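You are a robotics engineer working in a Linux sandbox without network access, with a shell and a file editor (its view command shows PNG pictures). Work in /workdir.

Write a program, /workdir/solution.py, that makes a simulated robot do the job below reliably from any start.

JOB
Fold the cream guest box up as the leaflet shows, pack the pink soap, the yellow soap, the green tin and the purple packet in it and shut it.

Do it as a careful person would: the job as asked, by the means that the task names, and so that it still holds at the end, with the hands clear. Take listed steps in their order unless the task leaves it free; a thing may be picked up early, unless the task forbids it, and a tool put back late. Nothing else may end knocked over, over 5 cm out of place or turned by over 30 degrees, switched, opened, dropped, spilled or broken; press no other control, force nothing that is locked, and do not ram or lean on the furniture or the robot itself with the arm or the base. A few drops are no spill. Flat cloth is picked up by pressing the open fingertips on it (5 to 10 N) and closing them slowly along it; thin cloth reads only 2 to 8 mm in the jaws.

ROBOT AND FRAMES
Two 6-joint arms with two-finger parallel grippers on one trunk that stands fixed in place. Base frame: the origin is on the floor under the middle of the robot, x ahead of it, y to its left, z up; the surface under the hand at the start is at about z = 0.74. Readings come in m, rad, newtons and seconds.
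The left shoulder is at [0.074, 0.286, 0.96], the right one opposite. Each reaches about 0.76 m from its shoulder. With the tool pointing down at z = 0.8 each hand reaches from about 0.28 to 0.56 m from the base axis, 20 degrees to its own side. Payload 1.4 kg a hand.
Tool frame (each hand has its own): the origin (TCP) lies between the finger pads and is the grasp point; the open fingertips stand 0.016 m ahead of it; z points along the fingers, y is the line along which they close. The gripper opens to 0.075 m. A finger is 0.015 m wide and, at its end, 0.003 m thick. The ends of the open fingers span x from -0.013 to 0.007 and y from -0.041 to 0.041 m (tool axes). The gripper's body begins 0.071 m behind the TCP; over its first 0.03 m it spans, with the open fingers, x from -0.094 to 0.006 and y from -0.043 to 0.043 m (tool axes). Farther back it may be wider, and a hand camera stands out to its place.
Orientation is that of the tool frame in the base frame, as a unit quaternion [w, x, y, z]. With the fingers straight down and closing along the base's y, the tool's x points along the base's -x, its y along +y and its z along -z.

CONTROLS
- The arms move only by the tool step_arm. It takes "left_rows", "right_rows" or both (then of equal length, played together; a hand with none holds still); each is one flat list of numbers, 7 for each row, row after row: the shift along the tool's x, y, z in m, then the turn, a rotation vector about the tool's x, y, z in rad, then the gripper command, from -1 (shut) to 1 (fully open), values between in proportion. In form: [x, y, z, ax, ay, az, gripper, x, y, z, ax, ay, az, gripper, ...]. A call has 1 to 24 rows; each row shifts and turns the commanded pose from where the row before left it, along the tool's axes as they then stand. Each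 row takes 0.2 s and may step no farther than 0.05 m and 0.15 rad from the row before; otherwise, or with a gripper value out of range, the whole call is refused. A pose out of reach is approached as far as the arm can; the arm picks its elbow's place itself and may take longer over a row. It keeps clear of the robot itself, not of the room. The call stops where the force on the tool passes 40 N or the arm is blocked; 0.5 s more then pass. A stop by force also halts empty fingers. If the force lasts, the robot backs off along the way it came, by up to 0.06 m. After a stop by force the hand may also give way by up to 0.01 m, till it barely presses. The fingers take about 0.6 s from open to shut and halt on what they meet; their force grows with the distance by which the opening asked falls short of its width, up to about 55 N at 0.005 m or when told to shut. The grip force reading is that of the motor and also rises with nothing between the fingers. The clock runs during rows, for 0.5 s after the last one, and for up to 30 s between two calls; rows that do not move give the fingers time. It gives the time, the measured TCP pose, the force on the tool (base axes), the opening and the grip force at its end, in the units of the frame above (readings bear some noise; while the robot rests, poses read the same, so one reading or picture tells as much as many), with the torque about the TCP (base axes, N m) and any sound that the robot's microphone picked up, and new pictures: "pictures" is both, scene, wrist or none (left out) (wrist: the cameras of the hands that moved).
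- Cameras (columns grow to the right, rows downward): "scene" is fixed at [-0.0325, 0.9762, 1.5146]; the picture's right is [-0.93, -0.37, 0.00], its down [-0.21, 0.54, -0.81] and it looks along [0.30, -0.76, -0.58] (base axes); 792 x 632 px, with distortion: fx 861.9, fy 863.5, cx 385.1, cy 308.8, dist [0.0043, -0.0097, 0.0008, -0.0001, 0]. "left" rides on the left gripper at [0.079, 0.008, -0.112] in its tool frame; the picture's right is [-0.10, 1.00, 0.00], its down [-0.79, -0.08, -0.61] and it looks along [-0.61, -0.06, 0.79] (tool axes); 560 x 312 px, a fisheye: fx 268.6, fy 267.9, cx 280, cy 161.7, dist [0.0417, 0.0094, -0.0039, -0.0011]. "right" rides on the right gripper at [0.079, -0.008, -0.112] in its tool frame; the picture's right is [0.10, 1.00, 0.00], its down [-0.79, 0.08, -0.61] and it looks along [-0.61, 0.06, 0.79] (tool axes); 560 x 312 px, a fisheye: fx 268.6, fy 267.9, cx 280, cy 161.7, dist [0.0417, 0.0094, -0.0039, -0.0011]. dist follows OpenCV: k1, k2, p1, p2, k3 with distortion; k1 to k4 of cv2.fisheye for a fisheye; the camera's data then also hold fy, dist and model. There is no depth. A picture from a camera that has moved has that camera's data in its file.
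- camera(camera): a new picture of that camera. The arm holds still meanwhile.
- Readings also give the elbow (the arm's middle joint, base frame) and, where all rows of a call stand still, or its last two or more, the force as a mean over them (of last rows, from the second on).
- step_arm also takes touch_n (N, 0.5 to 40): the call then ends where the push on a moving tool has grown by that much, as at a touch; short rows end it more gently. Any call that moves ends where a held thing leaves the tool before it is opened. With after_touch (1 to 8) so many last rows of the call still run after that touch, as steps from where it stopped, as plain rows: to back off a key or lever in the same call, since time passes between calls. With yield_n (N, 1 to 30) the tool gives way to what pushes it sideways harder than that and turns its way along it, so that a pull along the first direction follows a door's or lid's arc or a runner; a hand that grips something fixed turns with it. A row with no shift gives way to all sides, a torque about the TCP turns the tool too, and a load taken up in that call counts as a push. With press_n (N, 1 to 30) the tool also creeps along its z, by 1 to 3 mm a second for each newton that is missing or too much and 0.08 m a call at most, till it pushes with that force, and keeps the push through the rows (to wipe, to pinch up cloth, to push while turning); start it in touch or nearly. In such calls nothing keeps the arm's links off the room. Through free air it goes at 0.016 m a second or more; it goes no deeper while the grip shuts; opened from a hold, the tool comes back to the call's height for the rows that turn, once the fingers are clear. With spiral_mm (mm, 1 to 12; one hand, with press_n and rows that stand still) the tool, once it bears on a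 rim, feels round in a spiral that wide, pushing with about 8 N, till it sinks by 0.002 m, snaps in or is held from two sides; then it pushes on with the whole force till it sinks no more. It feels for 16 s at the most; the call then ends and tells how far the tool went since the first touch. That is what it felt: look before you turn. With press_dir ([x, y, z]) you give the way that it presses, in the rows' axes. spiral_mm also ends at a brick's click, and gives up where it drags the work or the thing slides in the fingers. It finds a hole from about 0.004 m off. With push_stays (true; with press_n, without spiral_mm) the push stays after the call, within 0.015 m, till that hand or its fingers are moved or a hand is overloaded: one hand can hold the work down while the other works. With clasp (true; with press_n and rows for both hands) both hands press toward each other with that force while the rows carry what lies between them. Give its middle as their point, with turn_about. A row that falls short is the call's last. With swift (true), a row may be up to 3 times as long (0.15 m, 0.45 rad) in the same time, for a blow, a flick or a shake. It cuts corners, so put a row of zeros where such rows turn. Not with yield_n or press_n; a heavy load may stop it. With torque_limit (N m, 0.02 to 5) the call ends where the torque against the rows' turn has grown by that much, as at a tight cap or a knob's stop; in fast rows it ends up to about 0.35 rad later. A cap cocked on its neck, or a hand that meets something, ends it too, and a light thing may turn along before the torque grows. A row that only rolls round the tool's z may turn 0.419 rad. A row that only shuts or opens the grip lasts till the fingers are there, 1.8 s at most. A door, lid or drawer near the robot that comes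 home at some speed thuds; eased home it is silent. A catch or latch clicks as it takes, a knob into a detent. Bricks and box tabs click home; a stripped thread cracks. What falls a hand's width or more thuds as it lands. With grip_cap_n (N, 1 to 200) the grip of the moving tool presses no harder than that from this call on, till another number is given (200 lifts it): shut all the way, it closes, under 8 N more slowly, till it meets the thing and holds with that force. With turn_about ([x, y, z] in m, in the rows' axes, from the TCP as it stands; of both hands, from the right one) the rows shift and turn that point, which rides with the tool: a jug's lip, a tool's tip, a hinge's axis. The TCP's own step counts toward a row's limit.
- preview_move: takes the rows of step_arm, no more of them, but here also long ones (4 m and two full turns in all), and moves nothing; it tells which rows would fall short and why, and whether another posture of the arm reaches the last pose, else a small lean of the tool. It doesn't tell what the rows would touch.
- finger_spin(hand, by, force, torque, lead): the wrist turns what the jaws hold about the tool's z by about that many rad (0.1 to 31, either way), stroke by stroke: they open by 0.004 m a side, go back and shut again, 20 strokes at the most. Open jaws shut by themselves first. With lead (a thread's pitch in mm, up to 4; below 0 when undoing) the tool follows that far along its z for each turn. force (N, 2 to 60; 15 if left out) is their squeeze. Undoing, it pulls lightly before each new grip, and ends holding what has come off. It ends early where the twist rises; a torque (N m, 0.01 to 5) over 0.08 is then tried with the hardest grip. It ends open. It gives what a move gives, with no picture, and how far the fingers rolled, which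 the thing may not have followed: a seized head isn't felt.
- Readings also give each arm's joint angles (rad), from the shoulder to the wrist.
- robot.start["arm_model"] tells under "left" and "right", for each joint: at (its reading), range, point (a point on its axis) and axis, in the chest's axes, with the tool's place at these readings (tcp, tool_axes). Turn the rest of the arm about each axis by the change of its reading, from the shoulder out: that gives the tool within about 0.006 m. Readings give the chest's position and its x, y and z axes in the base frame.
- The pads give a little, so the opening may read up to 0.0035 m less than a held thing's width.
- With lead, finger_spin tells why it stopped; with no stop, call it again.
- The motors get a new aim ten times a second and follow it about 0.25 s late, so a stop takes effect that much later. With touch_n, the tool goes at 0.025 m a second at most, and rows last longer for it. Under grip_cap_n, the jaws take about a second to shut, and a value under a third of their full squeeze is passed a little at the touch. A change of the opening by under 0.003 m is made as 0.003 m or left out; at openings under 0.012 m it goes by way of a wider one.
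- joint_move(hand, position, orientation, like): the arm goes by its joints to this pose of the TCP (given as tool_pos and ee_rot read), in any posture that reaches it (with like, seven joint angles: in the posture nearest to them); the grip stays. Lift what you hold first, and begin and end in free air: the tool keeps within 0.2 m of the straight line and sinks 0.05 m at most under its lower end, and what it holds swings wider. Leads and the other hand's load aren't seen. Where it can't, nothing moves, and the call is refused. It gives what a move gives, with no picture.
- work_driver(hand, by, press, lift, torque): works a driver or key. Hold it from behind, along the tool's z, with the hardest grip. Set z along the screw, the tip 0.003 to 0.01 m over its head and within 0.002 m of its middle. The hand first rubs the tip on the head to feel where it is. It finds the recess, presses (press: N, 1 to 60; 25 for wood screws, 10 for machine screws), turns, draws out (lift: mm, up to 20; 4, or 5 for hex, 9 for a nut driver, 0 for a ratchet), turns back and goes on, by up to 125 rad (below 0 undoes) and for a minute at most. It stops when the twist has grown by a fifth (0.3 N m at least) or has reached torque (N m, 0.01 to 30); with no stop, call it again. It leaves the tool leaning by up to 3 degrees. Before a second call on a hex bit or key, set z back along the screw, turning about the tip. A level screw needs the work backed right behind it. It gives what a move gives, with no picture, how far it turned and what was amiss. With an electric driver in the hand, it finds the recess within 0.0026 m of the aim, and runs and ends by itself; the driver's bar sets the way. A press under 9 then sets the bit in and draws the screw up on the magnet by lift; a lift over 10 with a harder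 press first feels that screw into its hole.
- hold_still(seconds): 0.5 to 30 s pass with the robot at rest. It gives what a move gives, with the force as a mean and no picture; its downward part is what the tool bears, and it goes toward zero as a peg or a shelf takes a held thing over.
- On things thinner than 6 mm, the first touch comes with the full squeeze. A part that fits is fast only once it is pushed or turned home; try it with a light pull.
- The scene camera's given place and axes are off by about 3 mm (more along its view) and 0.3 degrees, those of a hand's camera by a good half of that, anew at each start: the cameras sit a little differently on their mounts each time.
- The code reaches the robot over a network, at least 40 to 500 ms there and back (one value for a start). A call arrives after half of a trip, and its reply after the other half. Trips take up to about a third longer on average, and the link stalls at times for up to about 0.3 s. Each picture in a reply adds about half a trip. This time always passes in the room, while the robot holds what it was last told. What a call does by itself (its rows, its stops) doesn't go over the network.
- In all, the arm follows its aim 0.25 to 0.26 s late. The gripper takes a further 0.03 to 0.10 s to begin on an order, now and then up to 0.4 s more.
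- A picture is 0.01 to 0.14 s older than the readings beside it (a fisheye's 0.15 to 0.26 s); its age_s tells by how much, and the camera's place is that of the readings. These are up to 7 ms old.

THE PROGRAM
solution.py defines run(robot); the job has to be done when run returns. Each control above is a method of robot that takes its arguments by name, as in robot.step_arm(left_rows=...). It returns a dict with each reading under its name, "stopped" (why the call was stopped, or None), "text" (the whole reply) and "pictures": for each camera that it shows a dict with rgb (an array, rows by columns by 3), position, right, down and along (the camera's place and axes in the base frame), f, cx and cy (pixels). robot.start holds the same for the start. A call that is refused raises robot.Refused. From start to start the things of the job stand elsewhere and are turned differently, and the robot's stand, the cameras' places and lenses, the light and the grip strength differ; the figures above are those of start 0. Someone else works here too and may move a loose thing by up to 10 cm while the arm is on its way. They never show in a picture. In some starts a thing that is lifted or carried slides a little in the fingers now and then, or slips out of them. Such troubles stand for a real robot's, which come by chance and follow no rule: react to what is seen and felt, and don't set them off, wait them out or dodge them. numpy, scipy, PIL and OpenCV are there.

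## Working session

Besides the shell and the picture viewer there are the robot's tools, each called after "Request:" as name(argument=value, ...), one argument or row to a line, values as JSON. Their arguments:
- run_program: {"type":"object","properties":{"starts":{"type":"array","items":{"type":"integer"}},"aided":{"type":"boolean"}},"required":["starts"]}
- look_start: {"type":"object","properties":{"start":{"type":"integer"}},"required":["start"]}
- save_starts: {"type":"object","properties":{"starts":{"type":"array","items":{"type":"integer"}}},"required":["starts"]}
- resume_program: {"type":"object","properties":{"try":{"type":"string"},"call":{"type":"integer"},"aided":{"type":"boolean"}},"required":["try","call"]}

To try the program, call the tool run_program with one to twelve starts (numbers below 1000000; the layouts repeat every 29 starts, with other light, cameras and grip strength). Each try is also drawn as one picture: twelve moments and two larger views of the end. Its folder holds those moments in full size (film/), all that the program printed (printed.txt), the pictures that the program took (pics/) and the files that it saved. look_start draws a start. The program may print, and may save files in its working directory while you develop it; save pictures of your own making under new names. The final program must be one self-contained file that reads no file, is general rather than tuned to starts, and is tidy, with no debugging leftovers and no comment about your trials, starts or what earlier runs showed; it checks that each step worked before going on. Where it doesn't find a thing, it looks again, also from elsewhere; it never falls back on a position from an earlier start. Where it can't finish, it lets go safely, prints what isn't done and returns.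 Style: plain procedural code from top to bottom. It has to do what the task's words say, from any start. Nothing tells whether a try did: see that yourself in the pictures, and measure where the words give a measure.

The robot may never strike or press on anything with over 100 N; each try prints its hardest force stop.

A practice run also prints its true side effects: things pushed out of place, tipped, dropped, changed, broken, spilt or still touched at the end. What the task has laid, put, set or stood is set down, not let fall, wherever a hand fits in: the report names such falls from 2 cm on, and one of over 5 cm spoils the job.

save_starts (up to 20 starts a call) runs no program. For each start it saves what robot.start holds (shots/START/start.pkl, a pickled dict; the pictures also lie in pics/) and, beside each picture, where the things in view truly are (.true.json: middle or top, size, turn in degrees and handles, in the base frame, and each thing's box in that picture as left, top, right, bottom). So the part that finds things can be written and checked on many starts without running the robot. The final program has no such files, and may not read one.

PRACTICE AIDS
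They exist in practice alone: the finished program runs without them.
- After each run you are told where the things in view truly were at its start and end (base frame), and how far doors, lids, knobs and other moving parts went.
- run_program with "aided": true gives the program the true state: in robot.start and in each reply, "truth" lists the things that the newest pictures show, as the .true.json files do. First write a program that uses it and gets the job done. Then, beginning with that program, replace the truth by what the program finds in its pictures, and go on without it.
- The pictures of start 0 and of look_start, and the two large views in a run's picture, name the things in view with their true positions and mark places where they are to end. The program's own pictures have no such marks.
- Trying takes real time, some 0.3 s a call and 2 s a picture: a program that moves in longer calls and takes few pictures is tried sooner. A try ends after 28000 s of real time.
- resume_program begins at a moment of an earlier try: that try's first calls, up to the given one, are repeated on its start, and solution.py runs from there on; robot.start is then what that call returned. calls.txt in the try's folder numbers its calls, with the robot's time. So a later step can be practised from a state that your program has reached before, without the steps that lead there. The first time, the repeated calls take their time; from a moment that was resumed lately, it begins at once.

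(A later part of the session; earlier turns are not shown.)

```bash
cd /workdir; ls; ls runs | tail -5; wc dev/*.py
```

```text
dev
pics
runs
shots
solution.py
start0
v
023_start0
024_start0
024_start7
025_start0
025_start7
   27    87  1761 dev/ana.py
   27   121  1877 dev/ana2.py
   15    57   870 dev/ana3.py
   19    53  1167 dev/ana4.py
   36   274  1855 dev/base.py
   13    46   796 dev/chk.py
   30   151  2217 dev/dry.py
   22    52  1329 dev/e1.py
   23    58  1238 dev/e2.py
   30    74  1528 dev/e3.py
   31   109  1873 dev/e4.py
   69   218  5089 dev/fitcal.py
   32   247  1670 dev/kin.py
  158  1829 11877 dev/lib.py
   10    45   620 dev/mont.py
   19    47   907 dev/vis0.py
  561  3468 36674 total
```

```bash
cd /workdir; cat dev/lib.py; cat dev/e3.py
```

```text
import numpy as np, cv2, time, pickle
from scipy.spatial.transform import Rotation as Rot
np.set_printoptions(precision=1, suppress=True, linewidth=200)
S = {}
HANDS = ('left', 'right')
def quat(q): return Rot.from_quat([q[1], q[2], q[3], q[0]]).as_matrix()
def rv(v): return Rot.from_rotvec(v).as_matrix()
def rz(d): return rv([0, 0, np.radians(d)])
def ry(d): return rv([0, np.radians(d), 0])
def rx(d): return rv([np.radians(d), 0, 0])
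DOWN = np.diag([-1., 1, -1])
TIP = np.array([0.002, 0, 0.016])
def log(*a):
    with open('log.txt', 'a') as f: print(*a, file=f)
JN = [0, 1, 3, 4, 5, 6]
def skew(a): return np.array([[0, -a[2], a[1]], [a[2], 0, -a[0]], [-a[1], a[0], 0]])
def load_arms(st):
    arms = {}
    c = np.array(st['chest position']); A = np.array(st['chest axes']).T
    for h, m in st['arm_model'].items():
        ax = np.array(m['axis'])[JN] @ A.T; ax /= np.linalg.norm(ax, axis=1)[:, None]
        K = np.array([skew(a) for a in ax])
        arms[h] = dict(at=np.array(m['at'])[JN], rng=np.array(m['range'])[JN], pt=np.array(m['point'])[JN] @ A.T + c, ax=ax, K=K, K2=K @ K,
                       tcp=A @ np.array(m['tcp']) + c, R=Rot.from_matrix(A @ np.array(m['tool_axes']).T).as_matrix())
    return arms
def fk(arm, q):
    R = np.eye(3); t = np.zeros(3); pts = []; axs = []
    d = q - arm['at']
    E = np.eye(3) + np.sin(d)[:, None, None] * arm['K'] + (1 - np.cos(d))[:, None, None] * arm['K2']
    for i in range(6):
        p = R @ arm['pt'][i] + t
        pts.append(p); axs.append(R @ arm['ax'][i])
        R = R @ E[i]; t = p - R @ arm['pt'][i]
    return R @ arm['tcp'] + t, R @ arm['R'], np.array(pts), np.array(axs)
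def ik(arm, p, R, q):
    q = np.array(q, float)
    for it in range(60):
        p1, R1, pts, axs = fk(arm, q)
        e = np.r_[p - p1, 0.2 * Rot.from_matrix(R @ R1.T).as_rotvec()]
        if np.linalg.norm(e) < 2e-5: break
        J = np.vstack([np.cross(axs, p1 - pts).T, 0.2 * axs.T])
        dq = np.linalg.solve(J.T @ J + 1e-5 * np.eye(6), J.T @ e)
        q = q + dq * min(1, 0.4 / np.abs(dq).max())
    margin = min((q - arm['rng'][:, 0]).min(), (arm['rng'][:, 1] - q).min())
    return q, (margin if np.linalg.norm(e) < 1e-3 else -9)
Q0 = np.array([0, 0.5, 1.3, 1.0, 1.57, 0])
CAL = {0.377: dict(left=[-4.4, 1.4, 5.5, -50.3, 0.5, 44.3, -10.2, -1.1, 0.5, 2.2, -18.0], right=[-2.2, -0.9, 8.0, -95.9, -2.7, -24.8, -20.1, -0.1, 2.1, -12.5, -20.5]),
       0.41: dict(left=[6.7, -5.7, 7.0, -75.3, 37.1, -1.9, -15.5, -4.3, 1.1, 6.6, -11.4], right=[9.6, -12.6, 4.8, 7.9, 28.3, 12.8, 4.8, -0.6, -1.7, -8.6, -10.3]),
       0.461: dict(left=[-11.6, -9.2, 5.5, -7.3, -36.6, -11.3, -0.3, 0.2, -2.1, 6.6, -8.9], right=[5.5, -8.4, 4.5, 30.5, 28.7, -42.3, 9.1, 2.9, -1.9, -6.1, -12.9]),
       0.403: dict(left=[-8.5, 0.9, 7.2, -22.8, -8.3, -13.4, -3.5, -4.0, -0.1, 8.4, -18.5], right=[0.9, -3.6, 5.0, -5.2, -17.0, -2.1, 2.9, -4.2, -2.1, -8.5, -16.6])}
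FLEX = np.array([0, .74, .74, 5, 5, 0]) / 1e3; PLAY = np.array([1.5, .6, .5, .3, 0, 0]) / 1e3
def sag(arm, q):
    p, R, pts, axs = fk(arm, q)
    cm = np.array([(pts[1] + pts[2]) / 2, (pts[2] + pts[3]) / 2, pts[3], pts[4], pts[5] + R[:, 2] * 0.03]); w = 9.81 * np.array([1.47, 0.98, 0.47, 0.4, 0.7])
    lever = np.array([w[max(j - 1, 0):] @ (cm[max(j - 1, 0):] - pts[j]) for j in range(6)])
    return FLEX * (lever[:, 0] * axs[:, 1] - lever[:, 1] * axs[:, 0])
def true_arm(arm, y):
    Rb = rv([y[9], y[10], 0]); o = arm['pt'][0]; ax = arm['ax'] @ Rb.T; K = np.array([skew(a) for a in ax])
    return dict(arm, at=arm['at'] - y[:6], pt=(arm['pt'] - o) @ Rb.T + o + y[6:9], ax=ax, K=K, K2=K @ K, tcp=Rb @ (arm['tcp'] - o) + o + y[6:9], R=Rb @ arm['R'])
KP = np.array([80, 80, 80, 10, 10, 10.]); LAG = np.array([2.2, 6.5, 5, 3.5, 4, 4.5]) / 1e3
def read_q(h):
    r = S['r']; return ik(S['arm'][h], np.array(r[h + '_tool_pos']), quat(r[h + '_ee_rot']), np.array(r[h + '_joint angles'])[JN])[0]
def init(robot):
    key = [t for t in robot.start['truth'] if t['name'] == 'cream guest box'][0]['centre'][0]; key = S.get('key', key); S['key'] = key
    S['robot'] = robot; S['r'] = robot.start; S['arm'] = load_arms(robot.start)
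    S['cmd'] = {h: (np.array(S['r'][h + '_tool_pos']), quat(S['r'][h + '_ee_rot'])) for h in HANDS}
    S['gap'] = {h: S['r'][h + '_gripper_width'] * 1e3 for h in HANDS}
    S['true'] = {h: true_arm(S['arm'][h], np.array(CAL[key][h]) / 1e3) for h in HANDS}
    S['off'] = {h: sag(S['arm'][h], read_q(h)) for h in HANDS}
    S['q'] = {h: read_q(h) + S['off'][h] for h in HANDS}
    S['F'] = {h: np.zeros(3) for h in HANDS}; S['s'] = {h: np.zeros(6) for h in HANDS}; S['trace'] = []
    S['side'] = {h: 0 for h in HANDS}; S['shut'] = {h: False for h in HANDS}; S['T'] = {}; note(robot.start); frame()
def note(r):
    for t in r.get('truth', []): S['T'][t['name'].replace('cream guest box ', '')] = t
def frame():
    b = S['T']['cream guest box']; S['c'] = np.array(b['centre'][:2] + [0.74]); S['B'] = rz(b['yaw'])
def ref(h, gap): return TIP + [0, S['side'][h] * gap / 2e3, 0]
def tobox(h, q, gap):
    p, R = fk(S['true'][h], q)[:2]; return S['B'].T @ (p + R @ ref(h, gap) - S['c']) * 1e3, S['B'].T @ R
def aim(h): return tobox(h, S['q'][h], S['gap'][h])
def tip(h): return tobox(h, read_q(h) + S['off'][h], S['r'][h + '_gripper_width'] * 1e3)
def att(yaw, lean=0, toward=0):
    """yaw: heading of the finger's wide side; the body leans by lean toward that heading"""
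    return rz(toward) @ ry(lean) @ rz(yaw - toward) @ DOWN
def go(speed=36, turn=7.5, pics=None, cap=None, **paths):
    """paths: hand=[(p, R, gap), ...] in the box frame; None keeps a value"""
    K = max(len(v) for v in paths.values()); cur = {h: (*aim(h), S['gap'][h], S['F'][h]) for h in paths}; rows = {h: [] for h in paths}; S['plan'] = {h: [] for h in paths}
    for k in range(K):
        nxt = {}
        for h, v in paths.items():
            w = (tuple(v[min(k, len(v) - 1)]) + (None, None, None))[:4]
            nxt[h] = tuple(c if x is None else np.array(x, float) for c, x in zip(cur[h], w))
        W = {h: Rot.from_matrix(cur[h][1].T @ nxt[h][1]).as_rotvec() for h in paths}
        n = int(np.ceil(max(max(np.linalg.norm(nxt[h][0] - cur[h][0]) / speed, np.degrees(np.linalg.norm(W[h])) / turn, np.linalg.norm((nxt[h][3] - cur[h][3]) @ cur[h][1] / [2.5, 2.5, 6]), 1) for h in paths)))
        for h in paths:
            worst = 9
            for i in range(1, n + 1):
                s = i / n; S['gap'][h] = float(cur[h][2] * (1 - s) + nxt[h][2] * s); t = ref(h, S['gap'][h]); R = S['B'] @ cur[h][1] @ rv(W[h] * s); p = S['c'] + S['B'] @ (cur[h][0] * (1 - s) + nxt[h][0] * s) / 1e3 - R @ t
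                q, m = ik(S['true'][h], p, R, S['q'][h]); S['s'][h] = np.clip(S['s'][h] + (q - S['q'][h]) / 0.004, -1, 1); S['q'][h] = q; S['plan'][h].append(q)
                S['F'][h] = cur[h][3] * (1 - s) + nxt[h][3] * s; _, _, pts, axs = fk(S['true'][h], q)
                tau = np.cross(axs, p + R @ t - pts) @ (S['B'] @ S['F'][h]); S['off'][h] = sag(S['arm'][h], q) - FLEX * tau - PLAY * S['s'][h]
                qc = q - S['off'][h] + tau / KP + LAG * S['s'][h]; rg = S['arm'][h]['rng']
                worst = min(worst, m if m == -9 else min((qc - rg[:, 0]).min(), (rg[:, 1] - qc).min()))
                pc, Rc = fk(S['arm'][h], qc)[:2]; p0, R0 = S['cmd'][h]
                rows[h].append([*(R0.T @ (pc - p0)), *Rot.from_matrix(R0.T @ Rc).as_rotvec(), -1 if S['shut'][h] else np.clip(S['gap'][h] / 37.5 - 1, -1, 1)])
                S['cmd'][h] = (pc, Rc)
            if worst < 0.01: log('LIMIT', h, nxt[h][0], worst, np.degrees(qc))
        cur = nxt
    N = len(rows[h])
    for i in range(0, N, 24):
        kw = {h + '_rows': [float(x) for r in rows[h][i:i + 24] for x in r] for h in paths}
        if pics and i + 24 >= N: kw['pictures'] = pics
        if cap: kw['grip_cap_n'] = cap
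        S['r'] = S['robot'].step_arm(**kw); note(S['r'])
        for g in paths: S['trace'].append(dict(h=g, qc=ik(S['arm'][g], *S['cmd'][g], S['q'][g])[0], qd=S['q'][g] - S['off'][g], q=read_q(g), s=S['s'][g], F=S['F'][g], W=np.r_[S['r'][g + '_wrist_force'], S['r'][g + '_ft_torque']], t=S['r']['time_s']))
        extra = [l for l in S['r']['text'].split('\n') if not l.startswith(('time_s', 'left_', 'right_', 'chest', 'stops so')) and 'joints allow' not in l]
        if extra or S['r']['stopped']: log('   !!', extra)
        if S['r']['stopped'] or 'out of reach' in S['r']['text']:
            for g in paths:
                S['cmd'][g] = (np.array(S['r'][g + '_tool_pos']), quat(S['r'][g + '_ee_rot'])); S['q'][g] = read_q(g) + S['off'][g]; S['F'][g] = np.zeros(3)
            S['stops'] = S.get('stops', 0) + 1
            if S['stops'] > 5: raise RuntimeError('stopped')
            return False
    return True
def run(robot):
    init(robot)
    try: main(robot)
    except RuntimeError as e: log('ERR', e)
N = None
def look(*cams):
    for c in cams: note(S['robot'].camera(camera=c))
SHORT = {'left side': 'LS', 'right side': 'RS', 'left front ear': 'lfe', 'right front ear': 'rfe', 'left back ear': 'lbe', 'right back ear': 'rbe', 'front wall': 'FW', 'wall top': 'WT', 'inner wall': 'IW', 'back wall': 'BW', 'lid': 'LID', 'left lid wing': 'lw', 'right lid wing': 'rw', 'lid flap': 'fl'}
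def show(tag, *hs):
    r = S['r']; b = S['T']['cream guest box']; d = S['B'].T @ (b['centre'] - S['c']) * 1e3
    log(f"{r['time_s']:.0f} {tag}", *[h[0] + ':' + ','.join(f'{x:.1f}' for x in tip(h)[0]) + ' F' + ','.join(f'{x:.0f}' for x in S['B'].T @ r[h + '_wrist_force']) + (f" g{r[h + '_gripper_width'] * 1e3:.1f}/{r[h + '_gripper_force']:.0f}" if r[h + '_gripper_width'] > .001 else '') for h in hs], *(['box', d.round().astype(int), b['yaw'], b['tilt']] if abs(d).max() > 2.1 or abs(rz(b['yaw']) - S['B']).max() > .02 else []),
        ' '.join(f"{v}={S['T'][k]['now']:.0f}" for k, v in SHORT.items() if k in S['T'] and abs(S['T'][k]['now']) > 0.5))
def _line(a, b, r, n): return [[*p, r] for p in np.linspace(a, b, n)]
def hand_balls(gap):
    b = _line([-44, 0, -165], [-44, 0, -110], 33, 3) + _line([-10, 0, -112], [70, 0, -112], 7, 6) + [[82, 0, -116, 17]]
    for y in (-25, 0, 25): b += _line([-78, y, -80], [-10, y, -80], 19, 4)
    for s in (-1, 1):
        for z, x0, t in ((13, -3, 3), (7, -9, 4), (0, -17, 5.5), (-10, -28, 7.5), (-20, -40, 11.5), (-32, -55, 17), (-52, -94, 23)):
            b += _line([x0 + t / 2, s * (gap + t) / 2, z], [6 - t / 2, s * (gap + t) / 2, z], t / 2, 5)
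    return np.array(b) / 1e3
def balls(arm, q, gap):
    p, R, pts, axs = fk(arm, q); hb = hand_balls(gap)
    f = pts[3] - pts[2]; f /= np.linalg.norm(f); up = np.cross(f, axs[2]); w = p + R @ [-0.044, 0, -0.165]; o = pts[4] - w; o /= np.linalg.norm(o)
    b = _line(pts[1] * .3 + pts[2] * .7, pts[2], .045, 2) + _line(pts[2] + .058 * up + .015 * f, pts[3], .036, 8) + _line(pts[3] + .035 * o, w + .06 * o, .036, 3)
    return np.vstack([b, np.c_[hb[:, :3] @ R.T + p, hb[:, 3]]])
def apart(a, b): return (np.linalg.norm(a[:, None, :3] - b[None, :, :3], axis=2) - a[:, None, 3] - b[None, :, 3]).min()
def shelf(a): return (np.linalg.norm(np.maximum(abs(a[:, :3] - [0.04, 0, 0.83]) - [0.12, 0.43, 0.03], 0), axis=1) - a[:, 3])[2:].min()
def cs(a): return np.array([np.cos(np.radians(a)), np.sin(np.radians(a))])
def ang(n): return S['T'][n]['now']
def det(tag, h='left'):
    r = S['r']; p, R = tip(h); g = r[h + '_gripper_width'] * 1e3; o = p - R[:, 1] * S['side'][h] * g; F = S['B'].T @ r[h + '_wrist_force']
    M = S['B'].T @ r[h + '_ft_torque'] - np.cross(R @ ref(h, g), F); b = S['T']['cream guest box']; d = S['B'].T @ (b['centre'] - S['c']) * 1e3
    f = lambda v, n=1: ','.join(f'{x:.{n}f}' for x in v)
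    log(f"{r['time_s']:.0f} {tag} ref={f(p)} oth={f(o)} g={g:.1f}/{r[h + '_gripper_force']:.0f} F={f(F, 0)} M={f(M)} box={f(d[:2], 0)}", ' '.join(f"{v}={S['T'][k]['now']:.1f}" for k, v in SHORT.items() if k in S['T'] and abs(S['T'][k]['now']) > 0.5))
def side(sg,press=27,y=0):
    out=0 if sg>0 else 180; yaw=-90; L=39; h='left'; frame()
    S['side'][h]=-sg*np.sign(att(yaw)[0,1])
    P=lambda d,z=2.7:[sg*(86.5-d),y,z]
    def at(a,d,gap=None,F=None):
        e=np.array([d,-3.4])+L*cs(a); return (P(d),att(yaw,-np.degrees(np.arctan2(e[1],e[0])),out),gap or np.linalg.norm(e),F)
    d=13
    go(left=[(P(d+4,60),att(yaw,np.degrees(3.4/(d+L+4)),out),d+L+10)]); go(left=[(P(d+4,12),)])
    go(left=[(P(d+4),),(N,N,N,[0,0,-3])],speed=4)
    go(left=[at(0,d+2,d+L),(N,),(N,),(N,N,N,[-sg*1.5,0,-press])]); det('press')
    g=d+L
    def tighten(lim):
        nonlocal g
        for i in range(4):
            if S['r']['left_gripper_force']>lim: break
            g-=3.1; go(left=[(P(max(g-L+2,0)),N,g),(N,)]); det('tighten')
    go(left=[at(1.2,d,g)]); tighten(12)
    for a in (15,30,38,46):
        go(left=[at(a,max(g-L+2,0),g,[-sg*1.5,0,-22])],turn=4); det(f'A {a}')
    go(left=[(N,N,72),(N,),(N,N,N,[0,0,0]),(P(27,12),),(N,att(yaw,1,out))]); det('free')
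    frame()
    go(left=[(P(27),),(N,N,N,[-sg,0,-12])],speed=4)
    w=[]
    for a,lean in ((25,0),(35,1),(45,4),(55,9),(65,16),(75,21),(85,25),(95,25),(107,25),(107,25),(107,25)):
        e=np.array([24,-1.35])+39.5*cs(a); w.append((P(25),att(yaw,-lean,out),e@cs(lean)+1.35*np.sin(np.radians(a-lean))))
    go(left=w[:4]); det('half')
    go(left=w[4:]); det('up'); look('scene')
    go(left=[(N,N,50),(N,),(N,att(yaw,-10,out),N,[0,0,0]),(P(25,60),)]); det('done')
def main(robot):
    side(-1); side(1); look('scene')
```

Request:
run_program(
  starts=[0,7],
  aided=true,
)

```text
start 0: the program ran to its end; ended at 65 s after 35 calls; force stops 0; side effects: none; picture: runs/026_start0/film.png
truly, at the start (base frame, m): cream guest box middle [0.377, 0.099, 0.741], turned -10.0 degrees; pink soap middle [0.31, -0.202, 0.756], turned -114.0 degrees; cream guest box inside top [0.377, 0.101, 0.743], turned -10.0 degrees; yellow soap middle [0.277, -0.279, 0.756], turned -114.0 degrees; green tin middle [0.38, -0.232, 0.755], turned -114.0 degrees; purple packet middle [0.346, -0.309, 0.756], turned -114.0 degrees; cream guest box left front ear middle [0.257, 0.032, 0.741], turned to -0.0 degrees (shut 90.0, open 0.0); cream guest box left side middle [0.272, 0.118, 0.741], turned to 0.0 degrees (shut 90.0, open 0.0); cream guest box front wall middle [0.362, 0.014, 0.741], turned to -0.0 degrees (shut 90.0, open 0.0); cream guest box wall top middle [0.358, -0.008, 0.741], turned to -0.0 degrees (shut 90.0, open 0.0); cream guest box inner wall middle [0.354, -0.03, 0.741], turned to 0.0 degrees (shut 90.0, open 0.0); cherry wood tray middle [0.328, -0.256, 0.746], turned -114.0 degrees; cream guest box left back ear middle [0.287, 0.202, 0.741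], turned to 0.0 degrees (shut 90.0, open 0.0); cream guest box back wall middle [0.392, 0.184, 0.741], turned to -0.0 degrees (shut 90.0, open 0.0); cream guest box right front ear middle [0.466, -0.005, 0.741], turned to -0.0 degrees (shut 90.0, open 0.0); cream guest box right side middle [0.481, 0.081, 0.741], turned to 0.0 degrees (shut 90.0, open 0.0)
truly, at the end (base frame, m): cream guest box middle [0.375, 0.101, 0.742], turned -11.0 degrees; pink soap middle [0.31, -0.202, 0.756], turned -114.0 degrees; cream guest box inside top [0.376, 0.103, 0.743], turned -11.0 degrees; yellow soap middle [0.277, -0.279, 0.756], turned -114.0 degrees; green tin middle [0.38, -0.232, 0.755], turned -114.0 degrees; purple packet middle [0.346, -0.309, 0.756], turned -114.0 degrees; cream guest box right side middle [0.479, 0.08, 0.745], turned to 10.4 degrees (shut 90.0, open 0.0); cream guest box right back ear middle [0.495, 0.164, 0.745], turned to 0.1 degrees (shut 90.0, open 0.0); cream guest box right front ear middle [0.462, -0.005, 0.745], turned to 0.1 degrees (shut 90.0, open 0.0); cream guest box back wall middle [0.392, 0.186, 0.742], turned to -0.0 degrees (shut 90.0, open 0.0); cream guest box front wall middle [0.359, 0.016, 0.742], turned to 0.2 degrees (shut 90.0, open 0.0); cream guest box wall top middle [0.354, -0.006, 0.742], turned to -0.0 degrees (shut 90.0, open 0.0); cream guest box inner wall middle [0.35, -0.028, 0.742], turned to -0.0 degrees (shut 90.0, open 0.0); cream guest box right lid wing middle [0.503, 0.249, 0.742], turned to 0.0 degrees (shut 90.0, open 0.0); cream guest box lid middle [0.408, 0.265, 0.742], turned to 0.0 degrees (shut 90.0, open 0.0); cream guest box left side middle [0.272, 0.121, 0.748], turned to 18.3 degrees (shut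 90.0, open 0.0)
truly, parts that move: cream guest box left front ear turns from 90 (shut) to 0 (open) degrees: -0 at the start, -0 to -0 on the way, -0 at the end; cream guest box left side turns from 90 (shut) to 0 (open) degrees: 0 at the start, 0 to 39.2 on the way, 18.3 at the end; cream guest box front wall turns from 90 (shut) to 0 (open) degrees: -0 at the start, -0 to 0.3 on the way, 0.2 at the end; cream guest box wall top turns from 90 (shut) to 0 (open) degrees: -0 at the start, -0 to -0 on the way, -0 at the end; cream guest box inner wall turns from 90 (shut) to 0 (open) degrees: 0 at the start, 0 to 0 on the way, -0 at the end; cream guest box left back ear turns from 90 (shut) to 0 (open) degrees: 0 at the start, 0 to 0 on the way, 0 at the end; cream guest box back wall turns from 90 (shut) to 0 (open) degrees: -0 at the start, -0 to -0 on the way, -0 at the end; cream guest box right front ear turns from 90 (shut) to 0 (open) degrees: -0 at the start, -0 to 0.1 on the way, 0.1 at the end

start 7: the program ran to its end; ended at 56 s after 36 calls; force stops 0; side effects: none; picture: runs/026_start7/film.png
truly, at the start (base frame, m): cream guest box middle [0.403, 0.089, 0.741], turned 25.0 degrees; pink soap middle [0.398, -0.178, 0.756], turned -123.0 degrees; cream guest box inside top [0.403, 0.091, 0.743], turned 25.0 degrees; yellow soap middle [0.352, -0.249, 0.756], turned -123.0 degrees; green tin middle [0.462, -0.219, 0.755], turned -123.0 degrees; purple packet middle [0.416, -0.29, 0.756], turned -123.0 degrees; cream guest box left side middle [0.307, 0.045, 0.741], turned to 0.0 degrees (shut 90.0, open 0.0); cream guest box left back ear middle [0.272, 0.123, 0.741], turned to 0.0 degrees (shut 90.0, open 0.0);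 cherry wood tray middle [0.407, -0.234, 0.746], turned -123.0 degrees; cream guest box back wall middle [0.368, 0.168, 0.741], turned to -0.0 degrees (shut 90.0, open 0.0); cream guest box left front ear middle [0.344, -0.034, 0.741], turned to -0.0 degrees (shut 90.0, open 0.0); cream guest box front wall middle [0.439, 0.011, 0.741], turned to -0.0 degrees (shut 90.0, open 0.0); cream guest box wall top middle [0.449, -0.01, 0.741], turned to -0.0 degrees (shut 90.0, open 0.0); cream guest box left lid wing middle [0.245, 0.203, 0.741], turned to 0.0 degrees (shut 90.0, open 0.0); cream guest box inner wall middle [0.458, -0.03, 0.741], turned to 0.0 degrees (shut 90.0, open 0.0); cream guest box lid middle [0.334, 0.241, 0.741], turned to 0.0 degrees (shut 90.0, open 0.0)
truly, at the end (base frame, m): cream guest box middle [0.392, 0.084, 0.742], turned 23.0 degrees; pink soap middle [0.398, -0.178, 0.756], turned -123.0 degrees; cream guest box inside top [0.391, 0.085, 0.743], turned 23.0 degrees; yellow soap middle [0.352, -0.249, 0.756], turned -123.0 degrees; green tin middle [0.462, -0.219, 0.755], turned -123.0 degrees; purple packet middle [0.416, -0.29, 0.756], turned -123.0 degrees; cream guest box right side middle [0.489, 0.125, 0.746], turned to 14.2 degrees (shut 90.0, open 0.0); cream guest box right back ear middle [0.455, 0.203, 0.746], turned to 0.0 degrees (shut 90.0, open 0.0); cream guest box right front ear middle [0.523, 0.044, 0.746], turned to 0.0 degrees (shut 90.0, open 0.0); cream guest box back wall middle [0.358, 0.163, 0.741], turned to -0.0 degrees (shut 90.0, open 0.0); cream guest box front wall middle [0.425, 0.004, 0.742], turned to 0.1 degrees (shut 90.0, open 0.0); cream guest box wall top middle [0.434, -0.017, 0.742], turned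 to -0.0 degrees (shut 90.0, open 0.0); cream guest box right lid wing middle [0.414, 0.278, 0.742], turned to 0.0 degrees (shut 90.0, open 0.0); cream guest box inner wall middle [0.443, -0.038, 0.742], turned to -0.0 degrees (shut 90.0, open 0.0); cream guest box lid middle [0.327, 0.238, 0.742], turned to 0.0 degrees (shut 90.0, open 0.0); guest box leaflet middle [0.709, 0.066, 0.873], turned -78.0 degrees
truly, parts that move: cream guest box left side turns from 90 (shut) to 0 (open) degrees: 0 at the start, 0 to 29.1 on the way, 10 at the end; cream guest box left back ear turns from 90 (shut) to 0 (open) degrees: 0 at the start, 0 to 0 on the way, 0 at the end; cream guest box back wall turns from 90 (shut) to 0 (open) degrees: -0 at the start, -0 to -0 on the way, -0 at the end; cream guest box left front ear turns from 90 (shut) to 0 (open) degrees: -0 at the start, -0 to -0 on the way, 0 at the end; cream guest box front wall turns from 90 (shut) to 0 (open) degrees: -0 at the start, -0 to 0.2 on the way, 0.1 at the end; cream guest box wall top turns from 90 (shut) to 0 (open) degrees: -0 at the start, -0 to -0 on the way, -0 at the end; cream guest box left lid wing turns from 90 (shut) to 0 (open) degrees: 0 at the start, 0 to 0 on the way, 0 at the end; cream guest box inner wall turns from 90 (shut) to 0 (open) degrees: 0 at the start, 0 to 0 on the way, -0 at the end
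```

View /workdir/start0/pics/000_scene.png

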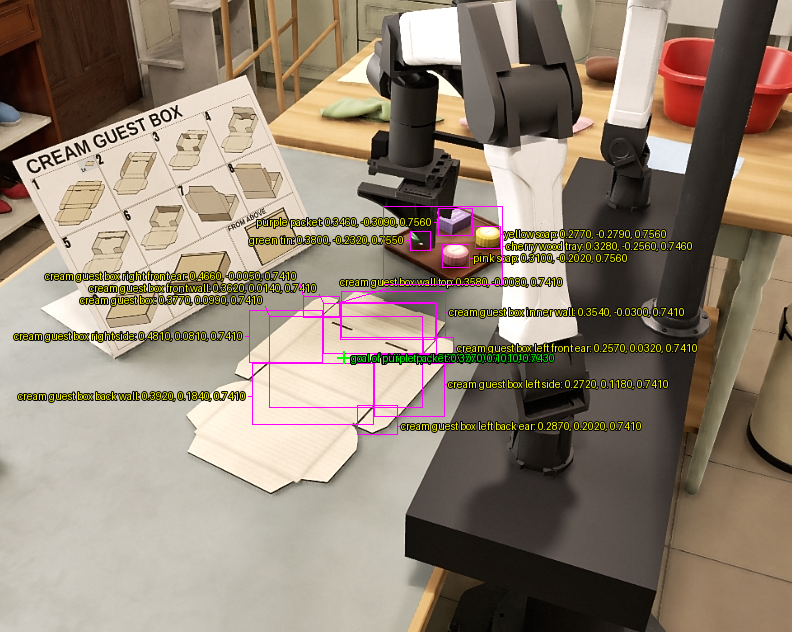

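```bash
cd /workdir; cat runs/026_start0/log.txt; echo; cat runs/026_start7/log.txt
```

```text
9 press ref=-77.5,2.5,2.5 oth=-129.4,2.7,0.5 g=51.9/0 F=-2,1,28 M=-0.1,-0.1,-0.1 box=-1,-0 
12 tighten ref=-76.2,1.8,2.6 oth=-126.5,2.0,0.6 g=50.3/8 F=-1,1,29 M=-0.1,-0.1,-0.1 box=-1,-0 
13 tighten ref=-76.6,2.6,3.4 oth=-126.6,2.8,1.3 g=50.0/22 F=-2,-0,28 M=-0.0,-0.2,-0.0 box=-1,-0 
15 A 15 ref=-76.2,0.9,3.9 oth=-125.3,1.1,10.8 g=49.5/19 F=-4,-1,22 M=-0.1,-0.3,0.0 box=-1,-0 LS=13.8
16 A 30 ref=-76.8,0.6,4.5 oth=-121.5,0.8,21.5 g=47.9/10 F=-5,0,23 M=-0.1,-0.3,0.1 box=-1,-0 LS=30.8
18 A 38 ref=-77.0,0.4,4.7 oth=-118.6,0.5,26.3 g=46.9/4 F=-4,2,24 M=-0.1,-0.3,0.1 box=-1,-0 LS=39.2
19 A 46 ref=-77.2,-0.0,5.5 oth=-114.3,0.1,30.8 g=44.9/0 F=-4,2,23 M=-0.2,-0.2,-0.0 box=-1,-0 LS=17.9
23 free ref=-58.4,-0.0,11.8 oth=-130.0,-0.2,10.5 g=71.7/0 F=1,-0,-2 M=-0.0,0.0,-0.0 box=-1,-0 LS=17.9
27 half ref=-67.2,-0.7,3.5 oth=-118.8,-0.6,12.9 g=52.4/2 F=-5,-1,12 M=0.1,-0.3,0.0 box=1,0 LS=36.3
29 up ref=-73.3,-2.5,7.5 oth=-100.5,-2.5,22.0 g=30.8/15 F=-4,0,15 M=-0.2,-0.2,0.0 box=17,-0 LS=38.9
32 done ref=-61.1,-0.1,59.6 oth=-110.1,0.0,68.4 g=49.8/0 F=-2,0,-1 M=-0.1,-0.1,0.0 box=18,0 LS=18.3
41 press ref=76.4,-3.2,5.2 oth=128.0,-3.6,2.9 g=51.7/0 F=-1,1,27 M=0.1,-0.1,0.1 box=1,0 LS=18.3
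43 tighten ref=74.7,-3.2,4.0 oth=124.3,-3.6,1.9 g=49.6/6 F=1,-2,28 M=0.1,-0.0,-0.1 box=1,0 LS=18.3 RS=0.6
44 tighten ref=75.9,-3.3,4.4 oth=124.6,-3.7,1.9 g=48.8/18 F=-1,-0,29 M=-0.1,-0.5,-0.0 box=1,0 LS=18.3
46 A 15 ref=75.5,-3.4,4.2 oth=123.4,-3.9,10.6 g=48.3/15 F=3,-1,22 M=0.1,0.2,-0.1 box=1,0 LS=18.3 RS=13.8
48 A 30 ref=74.5,-2.9,4.5 oth=118.8,-3.3,20.7 g=47.1/9 F=3,-0,22 M=0.0,0.1,-0.0 box=1,0 LS=18.3 RS=29.9
50 A 38 ref=75.3,-2.8,4.6 oth=115.3,-3.2,24.8 g=44.9/0 F=1,0,24 M=-0.1,-0.0,-0.0 box=1,0 LS=18.3 RS=12.9
51 A 46 ref=75.7,-3.0,5.1 oth=112.8,-3.2,29.6 g=44.5/0 F=1,-1,25 M=-0.0,0.1,0.0 box=1,0 LS=18.3 RS=12.9
55 free ref=60.3,-0.7,13.2 oth=131.9,-1.2,12.0 g=71.6/0 F=-5,1,1 M=-0.0,-0.1,0.1 box=1,0 LS=18.3 RS=12.9
59 half ref=68.3,-3.9,4.8 oth=119.5,-4.1,13.9 g=52.0/1 F=4,-3,12 M=0.1,0.2,-0.1 box=-3,1 LS=18.3 RS=29.9
61 up ref=72.4,-4.8,5.5 oth=96.6,-4.6,17.9 g=27.2/0 F=3,-1,10 M=-0.0,0.0,-0.0 box=-17,2 LS=18.3 RS=10.9
64 done ref=62.6,-0.6,58.9 oth=112.0,-0.9,67.6 g=50.2/0 F=2,-2,-2 M=0.0,0.1,-0.1 box=-21,2 LS=18.3 RS=10.4

8 press ref=-76.4,-0.4,2.8 oth=-128.2,-0.1,0.3 g=51.8/0 F=-3,-0,29 M=-0.0,-0.1,-0.0 box=0,0 
10 tighten ref=-76.9,0.0,2.7 oth=-125.6,0.3,0.5 g=48.7/0 F=-3,-0,29 M=-0.0,-0.2,-0.0 box=0,0 
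11 tighten ref=-76.9,0.6,2.5 oth=-125.0,0.9,0.3 g=48.2/14 F=-1,-1,26 M=-0.0,0.0,0.0 box=0,0 
12 A 15 ref=-77.0,-0.1,2.9 oth=-124.1,0.2,9.2 g=47.6/10 F=-4,1,22 M=-0.0,-0.3,-0.1 box=0,0 LS=13.1
14 A 30 ref=-76.4,0.4,3.3 oth=-120.0,0.7,19.4 g=46.5/4 F=-4,3,23 M=-0.2,-0.4,-0.1 box=0,0 LS=29.1
15 A 38 ref=-76.5,0.2,3.7 oth=-116.6,0.5,23.9 g=44.8/0 F=-2,2,22 M=-0.2,-0.1,-0.0 box=0,0 LS=8.6
16 A 46 ref=-76.5,0.2,4.0 oth=-113.4,0.5,28.8 g=44.5/0 F=-4,2,21 M=-0.1,-0.2,-0.0 box=0,0 LS=8.6
20 free ref=-59.1,0.2,12.1 oth=-130.8,0.3,10.8 g=71.7/0 F=1,-3,-1 M=0.0,0.0,0.1 box=0,0 LS=8.6
23 half ref=-68.6,0.8,2.6 oth=-119.9,1.0,11.6 g=52.1/3 F=-2,1,13 M=-0.1,-0.1,-0.0 box=3,-0 LS=23.3
25 up ref=-71.4,0.2,3.4 oth=-95.5,0.1,15.4 g=26.9/0 F=-2,0,14 M=-0.0,-0.1,0.0 box=6,-1 LS=10.0
28 done ref=-61.6,-1.6,59.5 oth=-110.9,-1.6,68.4 g=50.1/0 F=1,-1,-1 M=0.0,-0.0,0.0 box=8,-0 LS=10.0
35 press ref=74.6,-0.0,2.9 oth=126.4,-0.2,0.5 g=51.8/0 F=4,-2,26 M=0.1,0.1,-0.1 box=0,0 LS=10.0
37 tighten ref=75.8,-0.8,3.7 oth=124.7,-0.8,1.6 g=49.0/0 F=1,0,26 M=-0.0,-0.0,-0.0 box=0,0 LS=10.0
38 tighten ref=75.8,-0.9,3.7 oth=123.3,-0.9,1.2 g=47.6/10 F=-1,-0,27 M=0.0,-0.3,-0.0 box=0,0 LS=10.0
39 tighten ref=77.4,-1.1,3.7 oth=122.8,-1.0,1.4 g=45.4/16 F=-0,-0,28 M=0.0,-0.1,0.0 box=-1,0 LS=10.0
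40 A 15 ref=78.1,-0.7,3.7 oth=122.5,-0.7,9.7 g=44.8/13 F=3,-1,24 M=0.1,0.2,0.0 box=-1,0 LS=10.0 RS=13.1
42 A 30 ref=77.1,0.3,2.9 oth=118.2,0.3,18.4 g=44.0/8 F=3,0,23 M=-0.0,0.2,0.0 box=-1,0 LS=10.0 RS=28.8
43 A 38 ref=76.9,0.2,3.4 oth=114.9,0.2,23.8 g=43.1/3 F=3,-0,22 M=0.0,0.3,0.0 box=-1,0 LS=10.0 RS=37.6
44 A 46 ref=76.5,0.5,3.7 oth=110.1,0.4,27.9 g=41.4/0 F=2,1,23 M=-0.1,0.2,0.0 box=-1,0 LS=10.0 RS=16.0
48 free ref=58.8,1.2,11.6 oth=131.3,1.1,9.9 g=72.5/0 F=-5,5,0 M=-0.1,-0.1,0.2 box=0,0 LS=10.0 RS=16.0
51 half ref=65.9,-2.3,3.7 oth=117.0,-2.1,12.1 g=51.8/0 F=6,-1,11 M=0.0,0.3,-0.1 box=-4,-1 LS=10.0 RS=32.3
54 up ref=70.8,-3.2,3.8 oth=95.3,-2.8,15.9 g=27.4/0 F=4,-1,9 M=0.0,0.0,0.0 box=-17,-0 LS=10.0 RS=14.5
56 done ref=63.9,0.1,61.1 oth=113.5,0.0,70.1 g=50.4/0 F=-1,1,-1 M=-0.0,-0.0,0.1 box=-20,0 LS=10.0 RS=14.2
```

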